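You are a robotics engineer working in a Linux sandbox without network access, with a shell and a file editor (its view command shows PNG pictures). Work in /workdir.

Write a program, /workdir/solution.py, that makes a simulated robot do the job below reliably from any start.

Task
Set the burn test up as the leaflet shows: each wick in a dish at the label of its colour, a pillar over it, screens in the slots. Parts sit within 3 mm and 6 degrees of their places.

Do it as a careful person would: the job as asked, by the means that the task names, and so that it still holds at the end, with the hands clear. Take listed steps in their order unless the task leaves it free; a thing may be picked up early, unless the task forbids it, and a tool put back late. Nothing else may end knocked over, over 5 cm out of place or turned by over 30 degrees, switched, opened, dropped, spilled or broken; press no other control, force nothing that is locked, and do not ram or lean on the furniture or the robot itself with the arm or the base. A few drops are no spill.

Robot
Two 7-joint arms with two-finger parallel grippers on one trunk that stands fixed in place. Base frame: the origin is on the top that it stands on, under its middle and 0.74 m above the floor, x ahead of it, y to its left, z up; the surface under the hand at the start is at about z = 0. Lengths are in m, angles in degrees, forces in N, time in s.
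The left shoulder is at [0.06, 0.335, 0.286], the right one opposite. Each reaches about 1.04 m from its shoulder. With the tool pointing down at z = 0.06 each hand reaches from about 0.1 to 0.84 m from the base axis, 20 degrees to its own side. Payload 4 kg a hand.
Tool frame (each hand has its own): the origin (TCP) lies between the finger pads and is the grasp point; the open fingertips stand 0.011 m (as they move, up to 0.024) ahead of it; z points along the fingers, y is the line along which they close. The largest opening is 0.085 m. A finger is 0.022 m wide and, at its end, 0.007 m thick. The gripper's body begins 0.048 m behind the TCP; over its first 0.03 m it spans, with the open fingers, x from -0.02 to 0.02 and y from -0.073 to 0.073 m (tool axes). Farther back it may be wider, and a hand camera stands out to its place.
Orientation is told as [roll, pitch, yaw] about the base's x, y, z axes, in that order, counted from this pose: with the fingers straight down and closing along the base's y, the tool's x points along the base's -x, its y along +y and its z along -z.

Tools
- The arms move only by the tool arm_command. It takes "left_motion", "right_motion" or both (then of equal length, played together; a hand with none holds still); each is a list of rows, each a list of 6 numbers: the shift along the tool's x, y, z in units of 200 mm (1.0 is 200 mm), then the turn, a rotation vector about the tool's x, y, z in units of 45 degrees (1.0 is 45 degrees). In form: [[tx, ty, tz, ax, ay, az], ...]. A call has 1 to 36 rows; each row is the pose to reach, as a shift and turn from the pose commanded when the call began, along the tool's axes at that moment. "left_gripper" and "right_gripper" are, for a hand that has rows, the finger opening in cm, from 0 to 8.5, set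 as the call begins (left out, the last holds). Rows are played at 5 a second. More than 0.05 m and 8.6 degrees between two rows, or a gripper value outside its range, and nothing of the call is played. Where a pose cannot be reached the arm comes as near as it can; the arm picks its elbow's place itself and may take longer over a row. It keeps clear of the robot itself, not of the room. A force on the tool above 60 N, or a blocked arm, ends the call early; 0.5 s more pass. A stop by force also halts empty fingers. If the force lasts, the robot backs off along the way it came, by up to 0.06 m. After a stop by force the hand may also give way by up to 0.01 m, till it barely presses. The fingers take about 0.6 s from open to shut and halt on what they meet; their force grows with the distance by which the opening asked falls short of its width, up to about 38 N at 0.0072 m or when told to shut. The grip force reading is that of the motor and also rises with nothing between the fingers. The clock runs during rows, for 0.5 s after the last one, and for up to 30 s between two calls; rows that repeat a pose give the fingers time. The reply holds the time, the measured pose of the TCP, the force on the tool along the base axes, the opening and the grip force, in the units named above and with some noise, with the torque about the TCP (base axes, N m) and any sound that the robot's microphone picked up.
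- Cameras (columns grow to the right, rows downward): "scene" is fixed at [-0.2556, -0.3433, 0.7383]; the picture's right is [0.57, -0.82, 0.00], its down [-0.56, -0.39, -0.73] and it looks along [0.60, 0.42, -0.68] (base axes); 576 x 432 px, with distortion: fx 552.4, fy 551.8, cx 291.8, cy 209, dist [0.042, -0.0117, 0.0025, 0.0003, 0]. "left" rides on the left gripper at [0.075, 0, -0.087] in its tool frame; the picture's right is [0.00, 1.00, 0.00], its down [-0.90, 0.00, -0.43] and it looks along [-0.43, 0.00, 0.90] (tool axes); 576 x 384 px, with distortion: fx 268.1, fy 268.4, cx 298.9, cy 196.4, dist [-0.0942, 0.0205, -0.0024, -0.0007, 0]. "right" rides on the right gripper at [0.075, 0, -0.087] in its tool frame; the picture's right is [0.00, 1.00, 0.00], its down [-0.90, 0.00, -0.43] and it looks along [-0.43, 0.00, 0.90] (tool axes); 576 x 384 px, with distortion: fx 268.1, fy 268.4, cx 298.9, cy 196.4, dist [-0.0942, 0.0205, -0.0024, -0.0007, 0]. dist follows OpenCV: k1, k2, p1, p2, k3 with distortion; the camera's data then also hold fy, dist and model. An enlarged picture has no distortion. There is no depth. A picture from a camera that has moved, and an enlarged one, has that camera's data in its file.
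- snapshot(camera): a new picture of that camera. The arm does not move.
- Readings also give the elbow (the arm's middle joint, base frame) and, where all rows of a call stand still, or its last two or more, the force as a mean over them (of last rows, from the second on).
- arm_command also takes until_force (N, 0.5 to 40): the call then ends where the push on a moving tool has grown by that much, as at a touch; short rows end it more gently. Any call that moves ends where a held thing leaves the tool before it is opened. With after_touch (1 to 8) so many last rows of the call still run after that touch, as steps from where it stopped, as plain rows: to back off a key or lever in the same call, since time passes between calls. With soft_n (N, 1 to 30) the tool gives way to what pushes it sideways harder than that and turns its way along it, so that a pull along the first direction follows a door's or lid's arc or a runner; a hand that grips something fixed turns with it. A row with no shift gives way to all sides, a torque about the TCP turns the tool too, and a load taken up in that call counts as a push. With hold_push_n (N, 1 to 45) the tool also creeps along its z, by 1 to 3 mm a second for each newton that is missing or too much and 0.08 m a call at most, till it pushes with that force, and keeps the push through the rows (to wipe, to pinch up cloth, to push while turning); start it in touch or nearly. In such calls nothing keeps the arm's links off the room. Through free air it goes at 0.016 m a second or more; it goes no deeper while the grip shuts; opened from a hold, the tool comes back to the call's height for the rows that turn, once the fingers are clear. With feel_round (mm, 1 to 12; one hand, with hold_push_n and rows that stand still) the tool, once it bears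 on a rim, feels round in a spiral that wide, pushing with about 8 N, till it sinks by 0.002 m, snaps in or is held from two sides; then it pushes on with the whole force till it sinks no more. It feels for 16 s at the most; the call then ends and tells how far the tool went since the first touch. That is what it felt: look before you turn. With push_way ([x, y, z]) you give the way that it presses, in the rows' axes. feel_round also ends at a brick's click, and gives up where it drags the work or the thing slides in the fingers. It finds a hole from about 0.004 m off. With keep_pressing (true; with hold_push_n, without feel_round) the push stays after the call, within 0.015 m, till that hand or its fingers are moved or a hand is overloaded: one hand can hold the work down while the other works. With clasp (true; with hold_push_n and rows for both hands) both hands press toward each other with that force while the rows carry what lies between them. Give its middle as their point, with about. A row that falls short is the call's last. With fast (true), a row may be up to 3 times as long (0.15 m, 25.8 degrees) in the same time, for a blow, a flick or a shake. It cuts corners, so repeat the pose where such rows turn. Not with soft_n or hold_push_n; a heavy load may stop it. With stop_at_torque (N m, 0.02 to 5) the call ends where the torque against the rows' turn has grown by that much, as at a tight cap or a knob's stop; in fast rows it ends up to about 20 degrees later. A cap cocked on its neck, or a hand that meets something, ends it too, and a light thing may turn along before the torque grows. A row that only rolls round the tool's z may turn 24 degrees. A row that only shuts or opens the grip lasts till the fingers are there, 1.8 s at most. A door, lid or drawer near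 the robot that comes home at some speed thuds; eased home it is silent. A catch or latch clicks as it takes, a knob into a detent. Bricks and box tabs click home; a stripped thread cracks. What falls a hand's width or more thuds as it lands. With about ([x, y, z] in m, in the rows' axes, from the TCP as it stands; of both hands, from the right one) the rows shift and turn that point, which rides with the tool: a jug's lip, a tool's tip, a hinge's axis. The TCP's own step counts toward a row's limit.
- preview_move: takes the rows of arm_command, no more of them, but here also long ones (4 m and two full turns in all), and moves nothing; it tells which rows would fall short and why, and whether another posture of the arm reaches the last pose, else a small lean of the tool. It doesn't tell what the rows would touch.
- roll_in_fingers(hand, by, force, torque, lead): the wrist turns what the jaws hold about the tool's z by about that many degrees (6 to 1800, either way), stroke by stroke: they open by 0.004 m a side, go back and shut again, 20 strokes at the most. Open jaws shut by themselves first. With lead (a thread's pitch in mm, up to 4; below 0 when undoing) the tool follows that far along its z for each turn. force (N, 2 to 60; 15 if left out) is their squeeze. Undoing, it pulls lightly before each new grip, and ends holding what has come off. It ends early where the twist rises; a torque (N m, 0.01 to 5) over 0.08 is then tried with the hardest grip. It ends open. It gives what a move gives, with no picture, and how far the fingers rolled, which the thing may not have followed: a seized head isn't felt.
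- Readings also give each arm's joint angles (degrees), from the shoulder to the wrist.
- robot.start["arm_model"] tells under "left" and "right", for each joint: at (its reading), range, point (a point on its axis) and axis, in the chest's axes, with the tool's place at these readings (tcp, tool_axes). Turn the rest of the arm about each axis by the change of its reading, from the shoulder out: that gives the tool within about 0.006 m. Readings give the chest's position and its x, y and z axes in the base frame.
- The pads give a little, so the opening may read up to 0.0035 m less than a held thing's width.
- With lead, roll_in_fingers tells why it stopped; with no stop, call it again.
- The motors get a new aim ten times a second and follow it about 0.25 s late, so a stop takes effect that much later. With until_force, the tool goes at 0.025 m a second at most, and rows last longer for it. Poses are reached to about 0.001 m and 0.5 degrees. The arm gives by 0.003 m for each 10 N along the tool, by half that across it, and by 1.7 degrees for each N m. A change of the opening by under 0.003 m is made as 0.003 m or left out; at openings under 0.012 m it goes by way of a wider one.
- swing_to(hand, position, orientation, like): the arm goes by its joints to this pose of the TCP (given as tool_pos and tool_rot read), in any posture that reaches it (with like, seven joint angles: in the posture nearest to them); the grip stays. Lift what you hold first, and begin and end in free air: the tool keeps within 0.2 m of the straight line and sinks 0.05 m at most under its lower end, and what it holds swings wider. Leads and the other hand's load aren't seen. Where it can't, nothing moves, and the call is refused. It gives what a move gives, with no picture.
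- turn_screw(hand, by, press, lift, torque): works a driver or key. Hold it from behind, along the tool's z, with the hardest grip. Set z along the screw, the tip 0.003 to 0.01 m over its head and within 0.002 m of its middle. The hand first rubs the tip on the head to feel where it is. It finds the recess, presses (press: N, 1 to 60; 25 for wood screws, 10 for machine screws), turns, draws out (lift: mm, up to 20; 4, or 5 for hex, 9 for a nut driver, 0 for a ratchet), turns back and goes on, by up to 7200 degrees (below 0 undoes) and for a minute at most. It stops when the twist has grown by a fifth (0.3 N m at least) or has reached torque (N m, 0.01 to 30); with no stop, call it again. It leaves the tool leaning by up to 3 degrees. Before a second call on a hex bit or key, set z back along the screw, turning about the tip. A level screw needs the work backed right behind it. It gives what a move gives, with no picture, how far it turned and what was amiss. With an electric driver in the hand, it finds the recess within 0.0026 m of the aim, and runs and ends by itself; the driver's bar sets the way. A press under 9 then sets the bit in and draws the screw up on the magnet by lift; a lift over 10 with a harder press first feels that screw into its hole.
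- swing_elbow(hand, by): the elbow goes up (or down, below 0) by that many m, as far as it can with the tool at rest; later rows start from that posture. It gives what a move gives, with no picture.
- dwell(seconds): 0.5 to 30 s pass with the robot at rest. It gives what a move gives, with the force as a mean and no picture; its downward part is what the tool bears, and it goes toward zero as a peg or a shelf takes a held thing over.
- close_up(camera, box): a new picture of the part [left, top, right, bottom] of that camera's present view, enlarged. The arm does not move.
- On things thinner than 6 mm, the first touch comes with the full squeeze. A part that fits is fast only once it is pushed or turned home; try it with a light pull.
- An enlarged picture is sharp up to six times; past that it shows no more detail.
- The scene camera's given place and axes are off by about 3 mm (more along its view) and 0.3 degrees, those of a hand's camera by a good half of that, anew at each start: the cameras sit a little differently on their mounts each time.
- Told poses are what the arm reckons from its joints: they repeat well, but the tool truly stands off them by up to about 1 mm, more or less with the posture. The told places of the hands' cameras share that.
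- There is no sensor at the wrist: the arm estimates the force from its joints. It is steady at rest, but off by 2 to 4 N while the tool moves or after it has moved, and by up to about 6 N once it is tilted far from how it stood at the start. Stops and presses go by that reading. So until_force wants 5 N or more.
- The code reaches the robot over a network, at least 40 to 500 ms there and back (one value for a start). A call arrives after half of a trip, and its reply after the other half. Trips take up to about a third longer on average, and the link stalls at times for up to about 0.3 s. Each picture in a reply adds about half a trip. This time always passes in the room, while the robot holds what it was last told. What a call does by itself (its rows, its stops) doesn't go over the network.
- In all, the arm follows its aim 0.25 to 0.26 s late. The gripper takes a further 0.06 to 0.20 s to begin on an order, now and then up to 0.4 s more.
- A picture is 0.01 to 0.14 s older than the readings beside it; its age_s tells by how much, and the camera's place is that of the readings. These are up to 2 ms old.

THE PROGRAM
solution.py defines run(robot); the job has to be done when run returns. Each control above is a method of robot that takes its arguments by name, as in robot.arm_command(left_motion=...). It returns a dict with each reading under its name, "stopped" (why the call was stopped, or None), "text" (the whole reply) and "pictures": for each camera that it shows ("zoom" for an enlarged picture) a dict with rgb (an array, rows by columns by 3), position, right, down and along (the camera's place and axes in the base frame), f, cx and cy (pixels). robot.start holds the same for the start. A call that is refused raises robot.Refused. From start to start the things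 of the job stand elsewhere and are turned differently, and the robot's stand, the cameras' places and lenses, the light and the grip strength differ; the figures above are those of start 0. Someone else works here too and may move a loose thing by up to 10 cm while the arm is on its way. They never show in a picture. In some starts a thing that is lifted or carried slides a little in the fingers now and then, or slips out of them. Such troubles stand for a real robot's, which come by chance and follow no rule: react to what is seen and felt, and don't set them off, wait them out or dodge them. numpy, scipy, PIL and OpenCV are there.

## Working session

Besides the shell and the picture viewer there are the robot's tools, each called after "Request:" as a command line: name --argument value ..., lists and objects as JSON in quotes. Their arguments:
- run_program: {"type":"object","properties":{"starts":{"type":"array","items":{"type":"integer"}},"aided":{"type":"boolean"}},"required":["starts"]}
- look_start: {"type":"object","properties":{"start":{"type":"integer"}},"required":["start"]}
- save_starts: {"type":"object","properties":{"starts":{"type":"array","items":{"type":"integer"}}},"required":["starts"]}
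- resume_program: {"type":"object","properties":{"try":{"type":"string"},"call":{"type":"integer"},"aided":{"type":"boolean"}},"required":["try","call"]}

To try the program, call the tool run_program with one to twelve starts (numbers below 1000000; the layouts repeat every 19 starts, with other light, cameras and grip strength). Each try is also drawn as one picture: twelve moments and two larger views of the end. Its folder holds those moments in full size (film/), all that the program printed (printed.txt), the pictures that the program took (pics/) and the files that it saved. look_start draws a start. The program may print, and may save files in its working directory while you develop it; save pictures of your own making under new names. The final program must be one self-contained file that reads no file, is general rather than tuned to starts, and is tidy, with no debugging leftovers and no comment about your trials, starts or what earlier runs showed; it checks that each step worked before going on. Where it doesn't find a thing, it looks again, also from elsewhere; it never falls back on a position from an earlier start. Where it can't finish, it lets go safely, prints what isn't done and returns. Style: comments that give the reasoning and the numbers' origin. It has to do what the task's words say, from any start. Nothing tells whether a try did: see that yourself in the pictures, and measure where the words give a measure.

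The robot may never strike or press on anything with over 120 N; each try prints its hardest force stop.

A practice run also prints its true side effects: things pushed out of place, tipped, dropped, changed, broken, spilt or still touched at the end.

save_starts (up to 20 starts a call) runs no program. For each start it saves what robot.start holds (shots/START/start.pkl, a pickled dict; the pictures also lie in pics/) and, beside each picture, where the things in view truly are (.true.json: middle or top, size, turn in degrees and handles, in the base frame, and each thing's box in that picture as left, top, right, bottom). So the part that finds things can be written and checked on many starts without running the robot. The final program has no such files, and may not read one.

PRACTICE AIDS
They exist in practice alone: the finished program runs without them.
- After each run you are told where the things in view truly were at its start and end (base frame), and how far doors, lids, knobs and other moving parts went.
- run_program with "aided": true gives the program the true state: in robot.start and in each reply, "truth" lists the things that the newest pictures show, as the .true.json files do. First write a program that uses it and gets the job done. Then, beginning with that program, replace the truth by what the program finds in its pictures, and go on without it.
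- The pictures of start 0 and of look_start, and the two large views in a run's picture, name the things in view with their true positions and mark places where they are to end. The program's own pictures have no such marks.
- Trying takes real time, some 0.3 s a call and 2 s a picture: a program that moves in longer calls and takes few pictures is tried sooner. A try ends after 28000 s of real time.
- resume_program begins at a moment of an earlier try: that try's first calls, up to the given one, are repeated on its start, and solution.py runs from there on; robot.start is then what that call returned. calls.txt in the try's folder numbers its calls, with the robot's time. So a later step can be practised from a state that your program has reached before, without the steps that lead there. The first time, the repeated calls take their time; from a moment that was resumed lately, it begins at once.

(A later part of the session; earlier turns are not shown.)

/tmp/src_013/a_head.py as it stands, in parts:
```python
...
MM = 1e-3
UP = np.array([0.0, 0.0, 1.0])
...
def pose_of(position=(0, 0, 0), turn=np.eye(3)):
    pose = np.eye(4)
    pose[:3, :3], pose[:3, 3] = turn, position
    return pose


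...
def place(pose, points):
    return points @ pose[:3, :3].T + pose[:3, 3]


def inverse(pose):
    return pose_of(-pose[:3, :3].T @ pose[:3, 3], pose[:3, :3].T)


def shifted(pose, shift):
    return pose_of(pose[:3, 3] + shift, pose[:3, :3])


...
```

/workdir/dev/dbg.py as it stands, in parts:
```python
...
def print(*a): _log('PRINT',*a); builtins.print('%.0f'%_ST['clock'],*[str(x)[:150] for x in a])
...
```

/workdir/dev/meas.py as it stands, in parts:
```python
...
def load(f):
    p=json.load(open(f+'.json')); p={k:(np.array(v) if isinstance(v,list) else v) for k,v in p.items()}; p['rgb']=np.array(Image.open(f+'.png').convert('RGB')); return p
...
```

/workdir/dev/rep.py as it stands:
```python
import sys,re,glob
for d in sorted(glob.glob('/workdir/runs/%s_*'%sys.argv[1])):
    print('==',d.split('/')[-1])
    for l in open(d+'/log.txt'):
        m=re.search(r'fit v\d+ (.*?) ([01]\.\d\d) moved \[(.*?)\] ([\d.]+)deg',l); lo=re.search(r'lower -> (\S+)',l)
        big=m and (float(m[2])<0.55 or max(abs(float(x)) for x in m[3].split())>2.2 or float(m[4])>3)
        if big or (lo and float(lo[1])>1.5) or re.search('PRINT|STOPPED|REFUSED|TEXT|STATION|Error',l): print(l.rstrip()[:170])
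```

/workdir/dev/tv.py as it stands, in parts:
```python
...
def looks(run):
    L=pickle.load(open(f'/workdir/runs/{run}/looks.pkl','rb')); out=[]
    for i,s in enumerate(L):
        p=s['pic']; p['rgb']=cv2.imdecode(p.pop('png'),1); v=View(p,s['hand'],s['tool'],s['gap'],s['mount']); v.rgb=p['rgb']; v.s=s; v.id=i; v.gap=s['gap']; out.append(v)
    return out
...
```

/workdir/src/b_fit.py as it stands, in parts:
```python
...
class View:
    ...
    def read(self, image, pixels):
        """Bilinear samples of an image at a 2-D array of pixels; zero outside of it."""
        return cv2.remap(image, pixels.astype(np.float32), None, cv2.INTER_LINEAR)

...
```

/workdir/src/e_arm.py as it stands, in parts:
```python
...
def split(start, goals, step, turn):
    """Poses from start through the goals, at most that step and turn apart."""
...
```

```bash
cd /workdir; python3 dev/rep.py 015 | cut -c1-165 | sed -n 1,140p
```

```text
== 015_start19
 121.3   lower -> 3.7
 183.7 PLAN blue wick left lean 100 tilt 94 cost 0.7 [378.2 494.3   7.2] -> [275.8  15.8   5.6] STATION
 258.6   fit v36 blue wick 0.38 moved [ 0.1 -0.5 -0.4] 1.4deg err [ 0.7 -0.2 -0.4] tilt 1.4/0
 258.6 PRINT Trouble: the blue wick is not at its place
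 383.3   lower -> 2.4
 413.9 PLAN pillar right lean 130 tilt 92 cost 2.4 [ 178.9 -195.6   18.9] -> [294.  410.   27.8] STATION
 465.0   fit v66 pillar 0.82 moved [-2.7  0.9 -0.7] 0.3deg err [-0.7  1.9 -0.9] tilt 89.7/91
 480.9   fit v67 pillar 0.88 moved [ 0.4 -2.4  0. ] 0.4deg err [-0.3 -0.5 -0.9] tilt 89.5/91
 530.7   lower -> 65.1
 531.5   fit v74 pillar 0.89 moved [-0.3  0.1 -0.1] 3.3deg err [-0.6 -0.2 -0.4] tilt 3.0/3
 535.2   lower -> 64.3
 536.0   fit v76 pillar 0.91 moved [-0.4  0.2  0.1] 5.0deg err [-0.1  0.  -0.8] tilt 5.2/5
 539.7   lower -> 64.7
 540.5   fit v78 pillar 0.93 moved [-0.3  0.1  0.2] 4.3deg err [-0.1 -0.1 -0.4] tilt 4.1/4
 544.1   lower -> 65.2
 548.4   lower -> 65.2
 552.8   lower -> 64.0
 583.0 PRINT Trouble: the pillar does not go in
 638.6   fit v96 red wick 0.78 moved [-2.   1.2  0.5] 9.0deg err [ 0.2 -0.3 -0.7] tilt 9.0/9
 780.2   fit v114 screen 0.69 moved [-2.4  0.2 -0.8] 3.9deg err [-0.5 -0.2 -0. ] tilt 3.9/4 yaw -92.8/-93.0
 994.0 PRINT The burn test is set up.
== 015_start20
 128.0   lower -> 3.4
 152.1   lower -> 6.6
 182.4   lower -> 6.9
 187.2 PLAN blue wick left lean 80 tilt 96 cost 2.0 [507.8 454.9   7.4] -> [ 150.  -186.3    5.3] STATION
 233.3 PRINT Trouble: the fingers missed the blue wick
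 313.4 PLAN blue wick left lean 100 tilt 97 cost 1.1 [508.3 434.6   6.3] -> [ 150.  -186.3    5.3] STATION
 369.4 PLAN blue wick right lean -70 tilt 97 cost 1.5 [ 151.  -185.8    5.9] -> [187.8 400.2   5.6] STATION
 456.4   fit v55 blue wick 0.50 moved [0.2 0.  0.1] 1.1deg err [-0.2  0.4  0. ] tilt 1.1/0
 743.3   lower -> 2.9
 760.5   fit v93 screen 0.66 moved [-2.3 -0.3 -1. ] 3.9deg err [ 0.5  0.3 -0.5] tilt 3.9/4 yaw 86.1/-94.0
 792.9   lower -> 10.6
 840.5   fit v106 screen 0.78 moved [-0.3 -0.8 -2.4] 0.8deg err [ 0.8 -3.1 -2.9] tilt 1.7/1 yaw 86.8/-94.0
 864.5   fit v109 screen 0.71 moved [ 2.   0.3 -0.9] 3.8deg err [-0.1 -0.5 -0.3] tilt 3.8/4 yaw 86.4/-94.0
 886.4   lower -> 3.1
 923.6   fit v116 screen 0.72 moved [ 2.   0.2 -1.4] 3.4deg err [ 0.1  0.1 -0.7] tilt 3.4/4 yaw 86.2/-94.0
 932.5 PRINT Trouble: there is no free way to move a pillar
 989.4   fit v132 green wick 0.23 moved [ 1.6  1.1 -2.1] 1.2deg err [ 0.7  0.8 -1.9] tilt 1.2/1
 989.4 PRINT A green wick is no longer at its place.
 989.4   fit v132 dish 0.49 moved [-0.1 -0.  -0.2] 2.5deg err [ 0.1 -0.4 -0. ] tilt 2.5/0
1010.1 PRINT Not done: green wick, pillar, screen
== 015_start21
 125.2   lower -> 3.1
 130.1   fit v21 dish 0.87 moved [-0.3  1.1  2.3] 7.9deg err [ 0.4  0.2 -1.8] tilt 7.9/8
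 175.0   STOPPED stopped in row 4 (right hand): the held thing left the tool; the commanded pose is now the measured one
 180.0 PRINT Trouble: the right arm was stopped: stopped in row 4 (right hand): the held thing left the tool; the commanded pose is now the measured one
 307.7   lower -> 4.4
 335.8   STOPPED stopped in row 5 (left hand): the held thing left the tool; the commanded pose is now the measured one
 341.1 PRINT Trouble: the left arm was stopped: stopped in row 5 (left hand): the held thing left the tool; the commanded pose is now the measured one
 452.5   lower -> 1.7
 458.0   fit v69 red wick 0.46 moved [ 0.4  0.8 -1.1] 5.0deg err [ 3.1  0.4 -1.9] tilt 5.0/11
 474.9   STOPPED stopped in row 25 (left hand): the held thing left the tool; the commanded pose is now the measured one
 480.1 PRINT Trouble: the left arm was stopped: stopped in row 25 (left hand): the held thing left the tool; the commanded pose is now the measured one
 613.4   fit v93 red wick 0.75 moved [ 1.   1.  -0.5] 3.5deg err [-0.4  0.2 -0.4] tilt 3.5/0
 714.3   fit v105 pillar 0.69 moved [1.1 0.  0.3] 3.2deg err [-0.6 -1.1  0.3] tilt 3.2/0
 772.2   lower -> 3.0
 777.8   lower -> 2.8
 794.7   fit v117 screen 0.67 moved [ 2.3 -0.  -1. ] 3.8deg err [ 0.1 -0.7 -0.4] tilt 3.8/4 yaw 80.2/-100.0
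 822.6   lower -> 3.7
 827.8   fit v121 screen 0.66 moved [ 2.1 -0.2 -0.8] 3.7deg err [-0.6  0.5 -0.3] tilt 3.7/4 yaw 80.3/-100.0
 838.6   fit v122 screen 0.53 moved [ 1.4  0.6 -0.6] 0.8deg err [ 0.8  1.  -0.9] tilt 3.7/4 yaw 79.8/-100.0
 862.5   fit v125 screen 0.51 moved [-2.3 -0.1 -0.6] 3.3deg err [ 1.  -0.4 -0.1] tilt 3.3/4 yaw 80.0/-100.0
 866.5   fit v126 screen 0.54 moved [ 1.1  1.1 -0.1] 0.6deg err [ 1.2  0.5 -0.5] tilt 4.0/4 yaw 79.9/-100.0
 890.9   fit v129 screen 0.59 moved [-2.4  0.1 -0.7] 4.2deg err [ 0.6 -0.1 -0.2] tilt 4.2/4 yaw 80.0/-100.0
 895.1   fit v130 screen 0.50 moved [ 0.1  1.1 -0.2] 0.5deg err [ 1.   0.7 -0.2] tilt 3.1/4 yaw 79.8/-100.0
 904.2   fit v132 screen 0.68 moved [0.6 2.5 1.3] 4.0deg err [0.7 3.  0.7] tilt 16.0/12 yaw 80.4/-100.0
 907.6   lower -> 2.9
 908.5   fit v133 screen 0.54 moved [0.4 2.  0.8] 2.9deg err [1.6 5.3 1.2] tilt 15.0/8 yaw 80.3/-100.0
 909.6   fit v134 screen 0.54 moved [ 0.1  0.8 -0.2] 1.2deg err [1.1 5.9 1.4] tilt 13.0/5 yaw 80.4/-100.0
 919.0   lower -> 8.5
 919.8   fit v135 screen 0.53 moved [-0.2 -0.6 -0.7] 0.4deg err [ 1.4  6.4 -2.4] tilt 0.4/10 yaw 80.6/-100.0
 921.2   fit v136 screen 0.57 moved [-0.7 -2.9 -2.7] 4.7deg err [ 1.1  4.  -2.6] tilt 7.5/2 yaw 80.0/-100.0
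 930.2   lower -> 7.8
 931.1   fit v137 screen 0.70 moved [-0.6 -3.  -0.3] 4.0deg err [ 0.3  0.9 -4.1] tilt 3.9/6 yaw 79.9/-100.0
 932.8   fit v138 screen 0.69 moved [0.5 2.3 1.7] 3.8deg err [ 1.1  4.6 -1.5] tilt 15.8/10 yaw 80.2/-100.0
 942.1   lower -> 8.0
 943.0   fit v139 screen 0.83 moved [-0.7 -3.9  1.5] 4.7deg err [ 0.8 -0.2 -1.7] tilt 4.7/7 yaw 80.4/-100.0
 959.9   fit v141 screen 0.51 moved [-2.4  0.4  0.3] 5.9deg err [0.9 0.5 0.8] tilt 5.9/4 yaw 79.8/-100.0
 963.6   fit v142 screen 0.47 moved [ 0.   0.  -0.3] 1.1deg err [0.9 0.5 0.4] tilt 5.2/4 yaw 79.7/-100.0
 963.6 PRINT Trouble: the screen is not where it was
1025.4   fit v158 screen 0.53 moved [0.5 1.3 0.1] 0.3deg err [ 0.7  1.2 -1.1] tilt 3.2/4 yaw 79.9/-100.0
1050.8   fit v161 screen 0.58 moved [ 1.3  1.1 -1.1] 8.3deg err [ 1.5  1.6 -1.5] tilt 8.3/2 yaw 80.1/-100.0
1068.4   fit v163 screen 0.74 moved [-0.7 -2.6  0.3] 4.2deg err [-0.3 -3.2  0.2] tilt 3.9/8 yaw -99.9/-100.0
1085.2   fit v165 screen 0.70 moved [-2.   0.8 -0.9] 3.4deg err [-0.4  0.2 -0.2] tilt 3.4/4 yaw 80.2/-100.0
1088.0 PRINT Not done: screen, screen
== 015_start22
 182.9   lower -> 4.0
 188.0 PLAN blue wick left lean 110 tilt 98 cost 1.1 [504.3 408.1   9.5] -> [384.3 236.    5.3] STATION
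 208.0   fit v30 blue wick 0.39 moved [5.  1.2 0.2] 0.5deg err [-5.7  0.2  4.8] tilt 97.4/97
 208.0 PRINT Trouble: the blue wick is not where it was
 348.2   fit v54 blue wick 0.17 moved [ 0.4  4.3 -0.3] 0.7deg err [-341.6  336.5   10.8] tilt 51.5/97
 348.2 PRINT Trouble: the blue wick is not where it was
 412.1 PLAN blue wick left lean 90 tilt 97 cost 2.1 [514.8 407.8   6.5] -> [355.8 316.2  14.6] STATION
 458.6 PRINT Trouble: the fingers missed the blue wick
 521.9 PLAN blue wick left lean -90 tilt 98 cost 0.5 [522.2 380.9   5.9] -> [357.8 316.2  14.6] STATION
 616.8   fit v91 blue wick 0.51 moved [ 0.   0.8 -0.3] 3.4deg err [ 0.3  0.8 -0.1] tilt 3.4/0
 763.6   fit v107 screen 0.67 moved [ 2.  -0.4 -1.1] 3.7deg err [ 1.4 -0.2 -0.5] tilt 3.7/4 yaw 70.0/-110.0
 796.9   fit v111 screen 0.75 moved [ 1.9 -0.8 -0.9] 3.7deg err [ 1.2  0.1 -0.4] tilt 3.7/4 yaw 70.0/-110.0
 831.7   fit v115 screen 0.68 moved [-2.2  0.6 -0.9] 3.6deg err [-0.4  0.4 -0.2] tilt 3.6/4 yaw 69.9/-110.0
 835.2   fit v116 screen 0.54 moved [-0.   0.2 -0.2] 0.5deg err [-0.4  0.7 -0.5] tilt 3.1/4 yaw 69.9/-110.0
 859.2   fit v119 screen 0.68 moved [-2.3  0.4 -0.9] 3.6deg err [-0.7  0.2 -0.2] tilt 3.6/4 yaw 69.9/-110.0
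 887.2   fit v123 screen 0.68 moved [-2.3  0.5 -0.8] 3.7deg err [-0.5  0.3 -0.1] tilt 3.7/4 yaw 69.9/-110.0
 890.7   fit v124 screen 0.54 moved [ 0.1  0.2 -0.4] 0.4deg err [-0.4  0.5 -0.5] tilt 3.2/4 yaw 69.8/-110.0
 943.7   fit v131 screen 0.60 moved [ 1.4  0.  -0.6] 8.3deg err [ 0.2  1.  -1. ] tilt 8.3/1 yaw 69.1/-110.0
 954.0   fit v132 screen 0.51 moved [ 2.   2.6 -0.8] 1.5deg err [ 2.1  3.6 -1.9] tilt 9.2/1 yaw 70.1/-110.0
 962.3   fit v133 screen 0.66 moved [-1.2 -4.5  0.9] 6.5deg err [-0.2 -1.9 -1.7] tilt 6.7/9 yaw -110.5/-110.0
 979.1   fit v135 screen 0.66 moved [ 0.7 -0.  -0. ] 4.2deg err [ 0.9  0.2 -0.4] tilt 4.1/1 yaw 70.7/-110.0
1006.0 PRINT The burn test is set up.
== 015_start23
 133.3   lower -> 3.4
 168.7   lower -> 4.2
 212.5 PLAN blue wick left lean 110 tilt 97 cost 0.8 [364.3 540.5   6.2] -> [312.2  16.2   5.6] STATION
 268.6 PRINT Trouble: the fingers missed the blue wick
 331.9 PLAN blue wick left lean 60 tilt 93 cost 6.2 [351.8 542.6   4.1] -> [288. 380.  43.] STATION
 381.7   STOPPED stopped in row 27 (left hand): the held thing left the tool; the commanded pose is now the measured one
 387.2 PRINT Trouble: the left arm was stopped: stopped in row 27 (left hand): the held thing left the tool; the commanded pose is now the measured one
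 708.7   fit v89 screen 0.67 moved [-2.2 -0.2 -0.9] 3.6deg err [-0.5  0.1 -0.4] tilt 3.6/4 yaw -71.4/-71.0
 735.8   lower -> 5.4
 748.3   lower -> 4.9
 754.0   fit v95 screen 0.71 moved [-2.4 -0.7 -0.5] 3.6deg err [-0.5 -0.   0.1] tilt 3.6/4 yaw -71.5/-71.0
 783.1   fit v99 screen 0.73 moved [ 1.9  0.9 -0.5] 3.7deg err [-0.1 -0.5  0.1] tilt 3.7/4 yaw -71.3/-71.0
 795.5   STOPPED stopped in row 4 (right hand): the held thing left the tool; the commanded pose is now the measured one
 801.0 PRINT Trouble: the right arm was stopped: stopped in row 4 (right hand): the held thing left the tool; the commanded pose is now the measured one
 860.6   fit v113 pillar 0.49 moved [-0.5  0.9 -0.4] 1.5deg err [-0.6 -0.4 -0.3] tilt 1.5/0
 860.6   fit v113 screen 0.62 moved [ 1.9  0.9 -0.9] 4.0deg err [-0.3 -0.8 -0.2] tilt 4.0/4 yaw -71.3/-71.0
 871.5   fit v116 screen 0.74 moved [ 1.  -2.6 -0. ] 2.3deg err [ 1.2 -3.7 -0.1] tilt 4.3/4 yaw 108.9/-71.0
 891.4   lower -> 4.2
 897.1   fit v119 screen 0.75 moved [ 2.   0.8 -0.5] 3.5deg err [-0.2  0.3  0. ] tilt 3.5/4 yaw -71.4/-71.0
 956.6   fit v127 screen 0.76 moved [ 1.7  1.2 -1. ] 3.6deg err [-0.6 -0.4 -0.4] tilt 3.6/4 yaw -71.4/-71.0
 961.1   fit v128 screen 0.79 moved [ 1.7 -4.  -2.4] 2.4deg err [ 1.1 -4.4 -2.8] tilt 4.2/4 yaw -71.2/-71.0
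 969.1   fit v129 screen 0.77 moved [-0.6  2.1  0. ] 3.1deg err [ 0.3 -1.  -2.6] tilt 2.8/2 yaw -71.1/-71.0
 991.5   fit v132 screen 0.68 moved [ 1.4 -3.2 -0.1] 3.0deg err [ 1.5 -3.1 -0.3] tilt 4.7/4 yaw 108.9/-71.0
 999.4   fit v133 screen 0.73 moved [-0.7  2.3  0.1] 4.0deg err [-0.2 -0.6 -0.6] tilt 4.2/3 yaw -71.2/-72.0
1042.1   fit v136 pillar 0.52 moved [-2.   1.7 -0.4] 4.5deg err [-1.7  0.3 -0.1] tilt 4.5/0
1051.4   fit v139 pillar 0.73 moved [ 0.9 -1.  -0.2] 3.8deg err [-0.8 -0.7 -0.3] tilt 0.7/0
1101.7   fit v143 pillar 0.53 moved [-0.5  0.5 -0.2] 1.7deg err [-0.4  0.2  0.2] tilt 1.7/0
1104.7 PRINT The burn test is set up.
== 015_start24
```

```bash
cd /workdir; python3 dev/rep.py 015 | cut -c1-165 | sed -n 141,260p
```

```text
 128.4   lower -> 6.2
 178.7   STOPPED stopped in row 10 (right hand): the held thing left the tool; the commanded pose is now the measured one
 183.6 PRINT Trouble: the right arm was stopped: stopped in row 10 (right hand): the held thing left the tool; the commanded pose is now the measured one
 287.1   lower -> 3.4
 535.6   fit v73 screen 0.65 moved [ 2.1  0.3 -0.7] 3.5deg err [ 0.3  0.6 -0.3] tilt 3.5/4 yaw -80.4/-80.0
 564.2   lower -> 2.9
 569.7   fit v77 screen 0.70 moved [-2.2 -0.3 -0.7] 3.5deg err [ 0.5  0.6 -0.3] tilt 3.5/4 yaw -80.4/-80.0
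 573.7   fit v78 screen 0.76 moved [ 0.9 -4.1 -2.8] 2.3deg err [ 1.2 -3.5 -3.1] tilt 4.0/4 yaw -80.1/-80.0
 598.3   fit v81 screen 0.68 moved [ 2.3  0.3 -0.7] 3.7deg err [ 0.6  0.2 -0.1] tilt 3.7/4 yaw -80.3/-80.0
 626.9   fit v85 screen 0.70 moved [ 0.4 -0.8 -1.3] 6.7deg err [ 0.7 -1.  -1.7] tilt 6.7/0 yaw -80.3/-80.0
 630.8   fit v86 screen 0.76 moved [ 0.3 -2.3 -1.8] 0.6deg err [ 1.  -3.2 -3.5] tilt 7.3/0 yaw -80.5/-80.0
 638.9   fit v87 screen 0.84 moved [-0.6  3.4  1.3] 4.8deg err [ 0.1  0.1 -2. ] tilt 4.7/7 yaw -80.2/-80.0
 659.5   fit v90 screen 0.76 moved [ 1.  -4.1 -2.6] 2.0deg err [ 1.5 -3.5 -2.8] tilt 3.8/4 yaw -80.4/-80.0
 685.1   fit v93 screen 0.75 moved [-0.1 -1.  -1.4] 6.8deg err [ 0.7 -1.4 -1.9] tilt 6.8/0 yaw -80.2/-80.0
 697.0   fit v95 screen 0.80 moved [-0.1  0.5  0.6] 4.4deg err [ 0.5 -0.3  0.1] tilt 4.1/4 yaw -80.6/-81.0
 770.9   fit v104 screen 0.60 moved [ 2.2  0.5 -0.6] 3.8deg err [ 0.2  0.3 -0.1] tilt 3.8/4 yaw -80.2/-80.0
 802.8   fit v109 screen 0.73 moved [ 0.3  0.3 -3. ] 1.3deg err [ 0.5 -2.1 -3.1] tilt 1.4/0 yaw -79.8/-80.0
 827.4   fit v112 screen 0.65 moved [ 2.2  0.5 -0.6] 3.7deg err [ 0.3 -0.6 -0. ] tilt 3.7/4 yaw -80.4/-80.0
 831.6   fit v113 screen 0.78 moved [ 0.3 -3.6 -2.6] 2.0deg err [ 0.6 -4.2 -2.6] tilt 4.2/4 yaw -80.2/-80.0
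 856.7   fit v116 screen 0.72 moved [-2.2 -0.4 -0.7] 3.5deg err [ 0.8  0.3 -0.2] tilt 3.5/4 yaw -80.4/-80.0
 860.5   fit v117 screen 0.77 moved [ 0.7 -4.  -2.8] 2.0deg err [ 1.5 -3.7 -3. ] tilt 3.9/4 yaw -80.4/-80.0
 885.2   fit v120 screen 0.63 moved [ 1.5 -0.6 -0.7] 7.0deg err [ 0.4 -0.6 -1.2] tilt 6.9/1 yaw -79.6/-81.0
 888.5 PRINT Not done: screen
== 015_start25
 150.2   lower -> 4.7
 216.7   fit v32 red wick 0.53 moved [-0.5  0.4  1.1] 0.5deg err [-1.2 -0.7 -0.4] tilt 0.6/1
 227.0   fit v33 red wick 0.30 moved [ 0.6  0.5 -0.9] 0.4deg err [-0.5 -0.6 -1.1] tilt 0.4/0
 227.0 PRINT Trouble: the red wick is not at its place
 342.3   STOPPED stopped in row 4 (right hand): the held thing left the tool; the commanded pose is now the measured one
 347.6 PRINT Trouble: the right arm was stopped: stopped in row 4 (right hand): the held thing left the tool; the commanded pose is now the measured one
 448.1   fit v72 red wick 0.79 moved [ 0.1 -1.9  2. ] 3.7deg err [ 0.2 -1.1  1.9] tilt 3.7/0
 486.3   STOPPED stopped in row 5 (left hand): the held thing left the tool; the commanded pose is now the measured one
 492.4 PRINT Trouble: the left arm was stopped: stopped in row 5 (left hand): the held thing left the tool; the commanded pose is now the measured one
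 726.5   fit v112 screen 0.73 moved [ 1.  -0.6  0.6] 5.8deg err [-0.4  0.3  0.1] tilt 5.8/1 yaw 67.6/-113.0
 739.1   STOPPED stopped in row 5 (right hand): the held thing left the tool; the commanded pose is now the measured one
 744.2 PRINT Trouble: the right arm was stopped: stopped in row 5 (right hand): the held thing left the tool; the commanded pose is now the measured one
 837.1   fit v132 screen 0.67 moved [-1.8  0.7 -0.9] 3.5deg err [-0.2 -0.4 -0.3] tilt 3.5/4 yaw 67.3/-113.0
 863.8   fit v136 screen 0.62 moved [-1.9  1.  -0.8] 3.1deg err [ 0.6  0.8 -0.1] tilt 3.1/4 yaw 67.3/-113.0
 874.0   fit v138 screen 0.53 moved [-0.9 -2.7  0.7] 0.4deg err [ 0.4  0.8 30.5] tilt 0.5/11 yaw -113.1/-113.0
 880.1   lower -> 24.5
 885.2 PRINT Trouble: the right arm was stopped: it fell short
 887.6 PRINT Not done: screen
== 015_start27
 155.2   lower -> 3.1
 498.8   fit v65 screen 0.72 moved [ 0.9 -0.3 -0.3] 3.2deg err [-0.4 -0.3 -0.9] tilt 3.2/1 yaw -90.8/-91.0
 528.2   fit v69 screen 0.64 moved [-2.3  0.5 -1.1] 4.1deg err [ 0.3  0.1 -0.6] tilt 4.1/4 yaw -91.0/-91.0
 532.4   fit v70 screen 0.78 moved [ 0.6 -4.1 -2.6] 2.5deg err [ 0.9 -4.  -3.3] tilt 4.1/4 yaw -90.9/-91.0
 557.9   fit v73 screen 0.70 moved [-2.4  0.1 -0.9] 3.5deg err [ 0.7 -0.6 -0.4] tilt 3.5/4 yaw -90.9/-91.0
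 561.6   fit v74 screen 0.77 moved [ 0.1 -3.9 -2.9] 2.0deg err [ 0.9 -4.5 -3.3] tilt 4.1/4 yaw -90.9/-91.0
 614.9 PRINT The burn test is set up.
== 015_start28
 136.8   lower -> 3.8
 198.7   lower -> 3.0
 430.1   STOPPED stopped in row 5 (right hand): the held thing left the tool; the commanded pose is now the measured one
 436.0 PRINT Trouble: the right arm was stopped: stopped in row 5 (right hand): the held thing left the tool; the commanded pose is now the measured one
 519.0   STOPPED stopped in row 5 (right hand): the held thing left the tool; the commanded pose is now the measured one
 524.9 PRINT Trouble: the right arm was stopped: stopped in row 5 (right hand): the held thing left the tool; the commanded pose is now the measured one
 636.6   fit v89 screen 0.60 moved [ 2.2  0.1 -0.7] 4.6deg err [-1.   0.5 -0.2] tilt 4.6/4 yaw -88.7/-89.0
 657.5   fit v92 screen 0.77 moved [ 0.   2.7 -1.8] 3.2deg err [-0.6  2.7  8.6] tilt 8.9/8 yaw -88.6/-89.0
 667.8   lower -> 8.8
 679.2   fit v95 screen 0.73 moved [ 0.  -2.3  0.2] 3.8deg err [-0.3  2.   9.2] tilt 7.3/7 yaw -88.5/-89.0
 684.1   lower -> 9.8
 697.1   lower -> 6.0
 711.0   lower -> 5.0
 717.7   lower -> 6.7
 741.4   lower -> 4.9
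 747.1 PRINT Trouble: the screen does not go in
 852.3   fit v121 screen 0.58 moved [ 2.1  0.3 -0.9] 3.7deg err [-1.1  0.  -0.3] tilt 3.7/4 yaw -88.5/-89.0
 883.7   fit v125 screen 0.62 moved [ 1.6 -1.9 -1. ] 7.0deg err [-0.7 -1.4 -1.3] tilt 7.0/2 yaw -88.5/-89.0
 897.0   fit v127 screen 0.85 moved [-0.1  3.5  1.1] 5.3deg err [-0.2 -0.  -1.5] tilt 5.2/8 yaw -89.0/-89.0
 947.8   fit v133 screen 0.67 moved [ 2.3  0.3 -0.9] 3.9deg err [-1.3 -0.3 -0.5] tilt 3.9/4 yaw -88.7/-89.0
 951.7   fit v134 screen 0.70 moved [ 0.6 -4.2 -2.2] 1.7deg err [-0.7 -4.5 -2.7] tilt 4.2/4 yaw -88.2/-89.0
 960.5   fit v135 screen 0.83 moved [-0.2  2.5  1.4] 3.2deg err [-0.9 -2.2 -1.5] tilt 3.1/2 yaw -88.7/-89.0
 978.6   fit v137 screen 0.65 moved [ 2.2 -0.  -0.6] 4.1deg err [-1.  -1.1 -0.2] tilt 4.1/4 yaw -88.7/-89.0
 982.5   fit v138 screen 0.70 moved [ 0.4 -2.9 -2.5] 2.7deg err [-0.6 -4.1 -2.6] tilt 4.1/4 yaw -88.1/-89.0
1035.1   fit v142 pillar 0.21 moved [0.4 0.8 2. ] 6.9deg err [-7.9 -4.2  2.1] tilt 6.9/59
1035.1 PRINT A pillar is no longer at its place.
1035.1 PRINT Trouble: a pillar is not in sight
1097.2   fit v157 dish 0.43 moved [-0.6 -0.7 -0.5] 2.2deg err [-0.9 -0.8 -0.3] tilt 2.2/0
1097.2   fit v157 green wick 0.07 moved [ 1.1  0.2 -0.3] 9.8deg err [-8.3 -4.9  4.9] tilt 9.8/59
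1097.2 PRINT A green wick is no longer at its place.
1122.2   fit v160 pillar 0.26 moved [-2.5 -0.2  0.2] 1.5deg err [ 53.8 466.  -26.2] tilt 83.6/59
1122.2 PRINT Trouble: the pillar is not where it was
1125.8 PRINT Not done: green wick, pillar
== 015_start29
 118.8   lower -> 3.1
 142.9   STOPPED stopped in row 12 (right hand): the held thing left the tool; the commanded pose is now the measured one
 147.7 PRINT Trouble: the right arm was stopped: stopped in row 12 (right hand): the held thing left the tool; the commanded pose is now the measured one
 226.5   fit v38 dish 0.19 moved [ 1.6 -0.1 -0. ] 0.4deg err [20.8 23.7  3.9] tilt 14.6/2
 226.5 PRINT Trouble: the dish is not where it was
 320.7   lower -> 3.5
 381.2   STOPPED stopped in row 12 (left hand): the held thing left the tool; the commanded pose is now the measured one
 386.2 PRINT Trouble: the left arm was stopped: stopped in row 12 (left hand): the held thing left the tool; the commanded pose is now the measured one
 487.0   lower -> 1.9
 492.4   fit v81 blue wick 0.55 moved [ 1.3 -0.3  0.7] 4.9deg err [ 0.6 -2.5 -0.5] tilt 4.9/10
 504.0   fit v82 blue wick 0.79 moved [-2.4  2.   0.5] 6.0deg err [-1.7 -0.5  0. ] tilt 6.6/10
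 553.6 PRINT Trouble: there is no free way to move a wick
 697.4   lower -> 1.7
 742.1   fit v113 pillar 0.90 moved [ 2.3 -0.9 -0.5] 0.4deg err [ 0.6  0.1 -0.5] tilt 0.4/0
 836.0   fit v124 screen 0.66 moved [-0.7 -0.4 -0.4] 3.4deg err [-0.3  0.4 -0.8] tilt 3.4/1 yaw 110.1/-70.0
 894.6 PRINT The burn test is set up.
```

```bash
cd /workdir; awk '$1>=187 && $1<=236' runs/015_start20/log.txt | cut -c1-200; echo; awk '$1>=412 && $1<=460' runs/015_start22/log.txt | cut -c1-200; echo;  awk '$1>=212 && $1<=270' runs/015_start23/log.txt | cut -c1-200
```

```text
 187.2    mv#98 r [247.3 205.7  98.4] e [-0.6  0.7  0.1] 0.4deg F [-0.3  2.5 -2.1] gap 84.9 q [ 37  48 -30  92 -13  36  85] 
 187.2   slab v30 0.80 n158 [-0.1  0.2  0.1] 0.02deg
 187.2   fit v30 dish 0.77 moved [-0.1  0.4 -0.2] 0.4deg err [-0.2  0.2 -0.1] tilt 0.4/0
 187.2 PLAN blue wick left lean 80 tilt 96 cost 2.0 [507.8 454.9   7.4] -> [ 150.  -186.3    5.3] STATION
 202.1    mv#100 r [247.5 205.2 160.3] e [-0.4  0.2  0.3] 0.4deg F [ 0.2  2.2 -1.2] gap 84.9 q [ 37  42 -30  89 -13  44  81] 
 207.3    swing#101 r [ 360. -300.  360.] dq 3
 216.5    swing#102 l [529.4 470.  160. ] dq 0
 217.8    mv#103 l [528.8 470.2  75.9] e [-0.6  0.2 -0.8] 0.3deg F [-1.2  0.4  0.2] gap 85.3 q [  -2   57   37   71  -31   84 -127] 
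 217.8   fit v31 blue wick 0.56 moved [-1.2  0.6 -0.2] 0.8deg err [-1.4  0.5  2.1] tilt 95.6/97
 219.4    mv#105 l [528.  470.7  76.3] e [-0.2 -0.2 -0.4] 0.1deg F [-0.7 -0.4  0.6] gap 17.7 q [  -2   57   37   71  -31   84 -128] 
 222.1    mv#106 l [512.8 459.9  31.7] e [ 0.  -0.9 -0.5] 0.1deg F [-0.1  0.3  0.1] gap 17.7 q [  -1   59   36   77  -33   77 -126] 
 225.0    mv#107 l [513.2 461.4  29. ] e [0.4 0.6 2.8] 0.2deg F [-1.3  0.2  6. ] gap 17.7 q [  -2   59   36   77  -33   77 -126] 
 225.8    mv#108 l [513.2 461.3  29. ] e [0.4 0.5 1.8] 0.2deg F [ 0.3 -0.1  4.7] gap 17.7 q [  -2   59   36   77  -33   76 -126] 
 227.7    mv#109 l [513.7 461.   29.9] e [0.9 0.2 2.7] 0.5deg F [1.2 0.3 7.1] gap 0.0 q [  -2   59   36   78  -33   76 -126] 
 229.8    mv#110 l [513.7 461.   30.2] e [0.9 0.2 3. ] 0.5deg F [0.  0.1 0.8] gap 18.0 q [  -2   59   36   78  -33   76 -126] 
 231.2    mv#111 l [527.9 470.9  73.9] e [-0.3 -0.   0.2] 0.1deg F [-0.2  0.6  0.5] gap 18.0 q [  -2   57   37   71  -31   84 -128] 
 233.3    mv#112 l [527.9 470.8  73.4] e [-0.3 -0.1 -0.3] 0.2deg F [-0.1  0.6  0.5] gap 85.3 q [  -2   57   37   71  -31   84 -128] 
 233.3 PRINT Trouble: the fingers missed the blue wick

 412.1    swing#208 l [330.6  73.  200. ] dq 3
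 412.1   slab v67 0.79 n934 [-0.1  0.1 -0.1] 0.00deg
 412.1   fit v67 red wick 0.77 moved [ 0.2 -0.9 -0.7] 0.5deg err [-0.6 -0.3 -0.8] tilt 0.5/0
 412.1   fit v67 dish 0.78 moved [ 0.1 -0.6 -0.8] 0.1deg err [ 0.4 -0.  -0.8] tilt 0.1/0
 412.1   fit v67 dish 0.75 moved [-0.1 -0.4 -0.7] 0.3deg err [-0.9  0.2 -0.8] tilt 0.3/0
 412.1   fit v67 dish 0.81 moved [-0.1 -0.4 -0.8] 0.1deg err [ 0.1  0.1 -0.8] tilt 0.1/0
 412.1   fit v67 green wick 0.88 moved [ 0.4 -0.3 -0.2] 0.3deg err [-0.4  0.3 -0.3] tilt 0.3/0
 412.1 SURVEY [('blue wick', [515.0, 408.0, 6.0], 97), ('pillar', [274.0, -216.0, 33.0], 0), ('pillar', [251.0, -95.0, 35.0], 0), ('pillar', [306.0, -144.0, 35.0], 0), ('screen', [436.0, -154.0, 56.0]
 412.1 PLAN blue wick left lean 90 tilt 97 cost 2.1 [514.8 407.8   6.5] -> [355.8 316.2  14.6] STATION
 441.9    swing#210 l [522.2 426.7 160. ] dq 0
 443.2    mv#211 l [521.8 426.8  77.4] e [-0.4  0.1  0.1] 0.3deg F [1.  0.3 1.7] gap 85.1 q [   4   50   41   89  -42   72 -129] 
 443.2   fit v70 blue wick 0.75 moved [-0.4  0.8 -0.3] 0.5deg err [-0.6 -0.4  1.2] tilt 97.1/97
 444.4    mv#213 l [521.8 427.9  77.6] e [-0.3  0.3  0.3] 0.1deg F [0.7 0.6 1.8] gap 17.6 q [   4   50   41   88  -42   72 -129] 
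 447.1    mv#214 l [516.4 414.2  31.4] e [ 0.5 -0.6  0. ] 0.1deg F [1.4 0.4 2.1] gap 17.6 q [   4   53   39   92  -45   66 -127] 
 450.0    mv#215 l [516.  415.   27.7] e [0.1 0.2 2.3] 0.2deg F [-0.2  1.9  8. ] gap 17.6 q [   4   54   39   92  -45   66 -127] 
 450.9    mv#216 l [516.1 415.2  27.6] e [0.2 0.4 1.2] 0.2deg F [0.3 1.3 6.5] gap 17.6 q [   4   54   38   92  -45   66 -127] 
 452.9    mv#217 l [517.2 415.1  28.4] e [1.3 0.3 2. ] 0.2deg F [3.3 1.5 5.6] gap 0.0 q [   4   54   38   92  -45   66 -127] 
 455.0    mv#218 l [517.2 415.1  28.8] e [1.3 0.3 2.4] 0.1deg F [2.3 1.4 0.9] gap 18.0 q [   4   54   39   92  -45   66 -127] 
 456.5    mv#219 l [522.4 427.6  75. ] e [ 0.3 -0.   0.7] 0.2deg F [1.  2.  1.2] gap 18.0 q [   4   50   41   88  -42   72 -130] 
 458.6    mv#220 l [522.4 427.7  74.3] e [0.3 0.1 0. ] 0.2deg F [1.2 1.6 1.5] gap 85.1 q [   4   50   41   88  -42   72 -129] 
 458.6 PRINT Trouble: the fingers missed the blue wick

 212.5    mv#94 l [356.1 154.8  87.1] e [-0.4 -0.4  0.5] 0.1deg F [-0.9 -1.2 -0.7] gap 85.2 q [ 26  54 -32  92  35  86  -2] 
 212.5   slab v29 0.62 n211 [-0.3  0.9  0.3] 0.04deg
 212.5   fit v29 dish 0.73 moved [-0.5  0.3 -0.2] 0.1deg err [-0.1  0.4  0.1] tilt 0.1/0
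 212.5 PLAN blue wick left lean 110 tilt 97 cost 0.8 [364.3 540.5   6.2] -> [312.2  16.2   5.6] STATION
 244.2    mv#96 l [356.5 155.4 160.9] e [0.  0.2 0.9] 0.2deg F [-0.9 -0.1 -1.4] gap 85.2 q [ 25  46 -34  89  31  94   2] 
 250.3    swing#97 l [382.5 528.5 220. ] dq 2
 252.1    mv#98 l [382.7 528.3  76.6] e [ 0.2 -0.2 -0.5] 0.3deg F [-0.4 -1.2  0.2] gap 85.2 q [-16  35   2 111  23  45  95] 
 252.1   fit v30 blue wick 0.83 moved [-0.1  0.1 -0.3] 0.5deg err [ 0.1 -1.4  0.9] tilt 97.5/97
 254.0    mv#100 l [382.7 529.1  77.2] e [ 0.4 -0.2  0.3] 0.1deg F [ 1.2 -0.7 -0.5] gap 17.9 q [-17  35   2 111  23  45  96] 
 256.8    mv#101 l [371.  540.7  31.2] e [ 0.5  0.1 -0.5] 0.2deg F [ 0.2 -1.1  0.2] gap 17.9 q [-18  40   4 114  25  37  94] 
 259.8    mv#102 l [370.9 540.2  28.8] e [ 0.4 -0.4  3.1] 0.2deg F [ 0.  -1.4  1.7] gap 17.9 q [-18  41   4 114  26  37  93] TOUCH
 260.8    mv#103 l [371.  540.2  28.8] e [ 0.1  0.  -1. ] 0.1deg F [ 0.  -1.3  0.8] gap 17.9 q [-18  41   4 114  26  37  93] 
 262.7    mv#104 l [372.4 540.7  31.7] e [1.5 0.5 1.9] 0.1deg F [ 1.3 -1.2  6.7] gap 0.0 q [-18  40   3 114  25  37  94] 
 264.9    mv#105 l [372.5 540.6  32. ] e [1.6 0.4 2.2] 0.1deg F [ 0.2 -0.8  0.4] gap 17.9 q [-18  40   3 114  25  37  94] 
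 266.5    mv#106 l [382.7 528.9  76.7] e [-0.   0.  -0.3] 0.1deg F [ 0.1 -1.4 -0.5] gap 17.9 q [-18  35   1 111  23  45  95] 
 268.6    mv#107 l [382.5 529.1  76.5] e [-0.2  0.2 -0.5] 0.1deg F [ 0.1 -1.4 -0.5] gap 85.2 q [-18  35   1 111  23  45  95] 
 268.6 PRINT Trouble: the fingers missed the blue wick
```

```bash
cd /workdir; cat > /tmp/a.py <<'E'
exec(open('/workdir/dev/tv.py').read())
import re
np.set_printoptions(precision=1,suppress=True,linewidth=200)
for run in sorted(glob.glob('/workdir/runs/01[45]_*')):
    L=pickle.load(open(run+'/looks.pkl','rb')); lines=open(run+'/log.txt').read().split('\n')
    for i,l in enumerate(lines):
        m=re.search(r'fit v(\d+) (\w+ wick) .* tilt (\d+)\.\d/',l)
        if m and int(m[3])>60 and 'gap 1' in lines[i+1] and 'mv#' in lines[i+2]:
            s=L[int(m[1])]; T=s['tool']; P=s['fits'][-1][3]
            ls=lines[i+2:i+7]
            j=[k for k,x in enumerate(ls) if re.search(r'gap [0-4]\.\d',x)]
            if not j: continue
            j=j[0]
            pos=lambda x:np.array([float(v) for v in re.search(r'[lr] \[(.*?)\]',x)[1].split()])/1000
            a,b=pos(ls[j-1]),pos(ls[j]); TT=pose_of(a,T[:3,:3])
            t=[t for t in s['truth'] if m[2].split()[0] in t['name'] and 'wick' in t['name']][0]
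            P=shifted(P,np.array(t['centre'])-place(P,UP*0.034))
            st=place(inverse(TT)@P,np.linspace(0,68,69)[:,None]*MM*UP)*1000
            k1,k2=np.argmin(abs(st[:,0]+11)),np.argmin(abs(st[:,0]-11))
            cs=place(TT,np.array([[x,y,24.1] for x in(-11,11) for y in(-16,-9,9,16)])*MM)[:,2]*1000
            print(run[-11:],m[1],re.search(r'gap \S+',ls[j])[0],'toolup',T[2,:3].round(2)*100,'s',k1,k2,st[k1][1:],st[k2][1:],'low %.1f'%cs.min(),'rise %.1f'%((b-a)[2]*1000),'cz %.1f'%(t['centre'][2]*1000))
print(t)
E
python3 /tmp/a.py
```

```text
/014_start0 31 gap 2.2 toolup [ 69.  -0. -72.] s 46 18 [ 0.2 14.5] [ 0.2 32.6] low 0.0 rise 0.0 cz 8.0
014_start18 31 gap 2.5 toolup [  -5.   -0. -100.] s 48 25 [ 1. 23.] [ 0.9 18.8] low 0.8 rise -0.1 cz 5.0
014_start18 33 gap 2.5 toolup [ 61.   0. -79.] s 42 17 [ 0.7 21.1] [ 0.7 33.7] low 1.4 rise 0.0 cz 5.0
015_start19 31 gap 2.3 toolup [-10.  26. -96.] s 47 25 [ 0.5 22.6] [ 0.6 18.8] low -0.8 rise -0.9 cz 8.0
015_start19 33 gap 2.3 toolup [ 61.  -0. -79.] s 42 16 [ 0.1 20.3] [-0.  33.4] low 1.1 rise 0.0 cz 5.0
015_start20 31 gap 0.0 toolup [ 26. -26. -93.] s 42 20 [-0.5 23.8] [-0.9 27.6] low -0.4 rise 0.9 cz 5.0
015_start20 48 gap 2.5 toolup [ -4.  26. -97.] s 48 25 [ 1.1 24.9] [ 1.2 20.9] low -0.4 rise -1.5 cz 6.0
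015_start20 50 gap 2.5 toolup [-46.  -0. -89.] s 19 42 [ 0. 29.] [-0.  20.8] low 1.1 rise -0.1 cz 5.0
015_start20 52 gap 2.5 toolup [ 73.   0. -68.] s 42 13 [-1.  18.4] [-1.  37.1] low 0.1 rise -0.1 cz 5.0
015_start21 50 gap 2.4 toolup [ 60.  -0. -80.] s 43 17 [ 1.  20.3] [ 0.8 33.2] low 1.0 rise -0.1 cz 5.0
015_start21 66 gap 2.4 toolup [ 61.  -0. -79.] s 42 17 [-0.1 20.7] [-0.1 33.3] low 1.1 rise 0.0 cz 5.0
015_start22 70 gap 0.0 toolup [ 11. -26. -96.] s 43 21 [-0.1 23.5] [-0.2 23.3] low -0.9 rise 0.8 cz 5.0
015_start22 86 gap 2.3 toolup [-13.   0. -99.] s 21 43 [-0.5 21.2] [-0.5 21. ] low 0.8 rise -0.1 cz 5.0
015_start22 88 gap 2.3 toolup [ 73.  -0. -68.] s 41 12 [-0.9 20.1] [-0.9 38.8] low 10.3 rise 0.2 cz 14.0
015_start23 30 gap 0.0 toolup [-21.  26. -94.] s 50 27 [ 0.6 30.1] [ 0.7 22.1] low -0.4 rise 2.9 cz 5.0
015_start23 46 gap 2.3 toolup [ 54.  -0. -84.] s 43 17 [ 0.3 19.7] [-0.1 32.7] low 1.0 rise 0.0 cz 5.0
015_start25 30 gap 2.5 toolup [ 60.   0. -80.] s 44 19 [ 0.5 17.1] [ 0.7 29.5] low -1.1 rise -0.1 cz 6.0
015_start29 62 gap 2.5 toolup [ 61.  -0. -80.] s 42 17 [-0.4 20.2] [-0.4 32.7] low 0.8 rise 0.0 cz 5.0
015_start29 78 gap 2.5 toolup [ 73.   0. -69.] s 42 13 [ 1.  18.6] [ 1.  37.3] low 9.5 rise -0.1 cz 14.0
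015_start29 105 gap 2.5 toolup [ 84.   0. -54.] s 41 7 [-1.8 17.7] [-1.6 43.8] low 0.5 rise 0.0 cz 5.0
{'name': 'red test wick', 'centre': [0.111, 0.483, 0.005], 'size': [0.02, 0.02, 0.068], 'yaw': 54.0, 'tilt': 97, 'foot_top_z': [-0.011, 0.022]}
```

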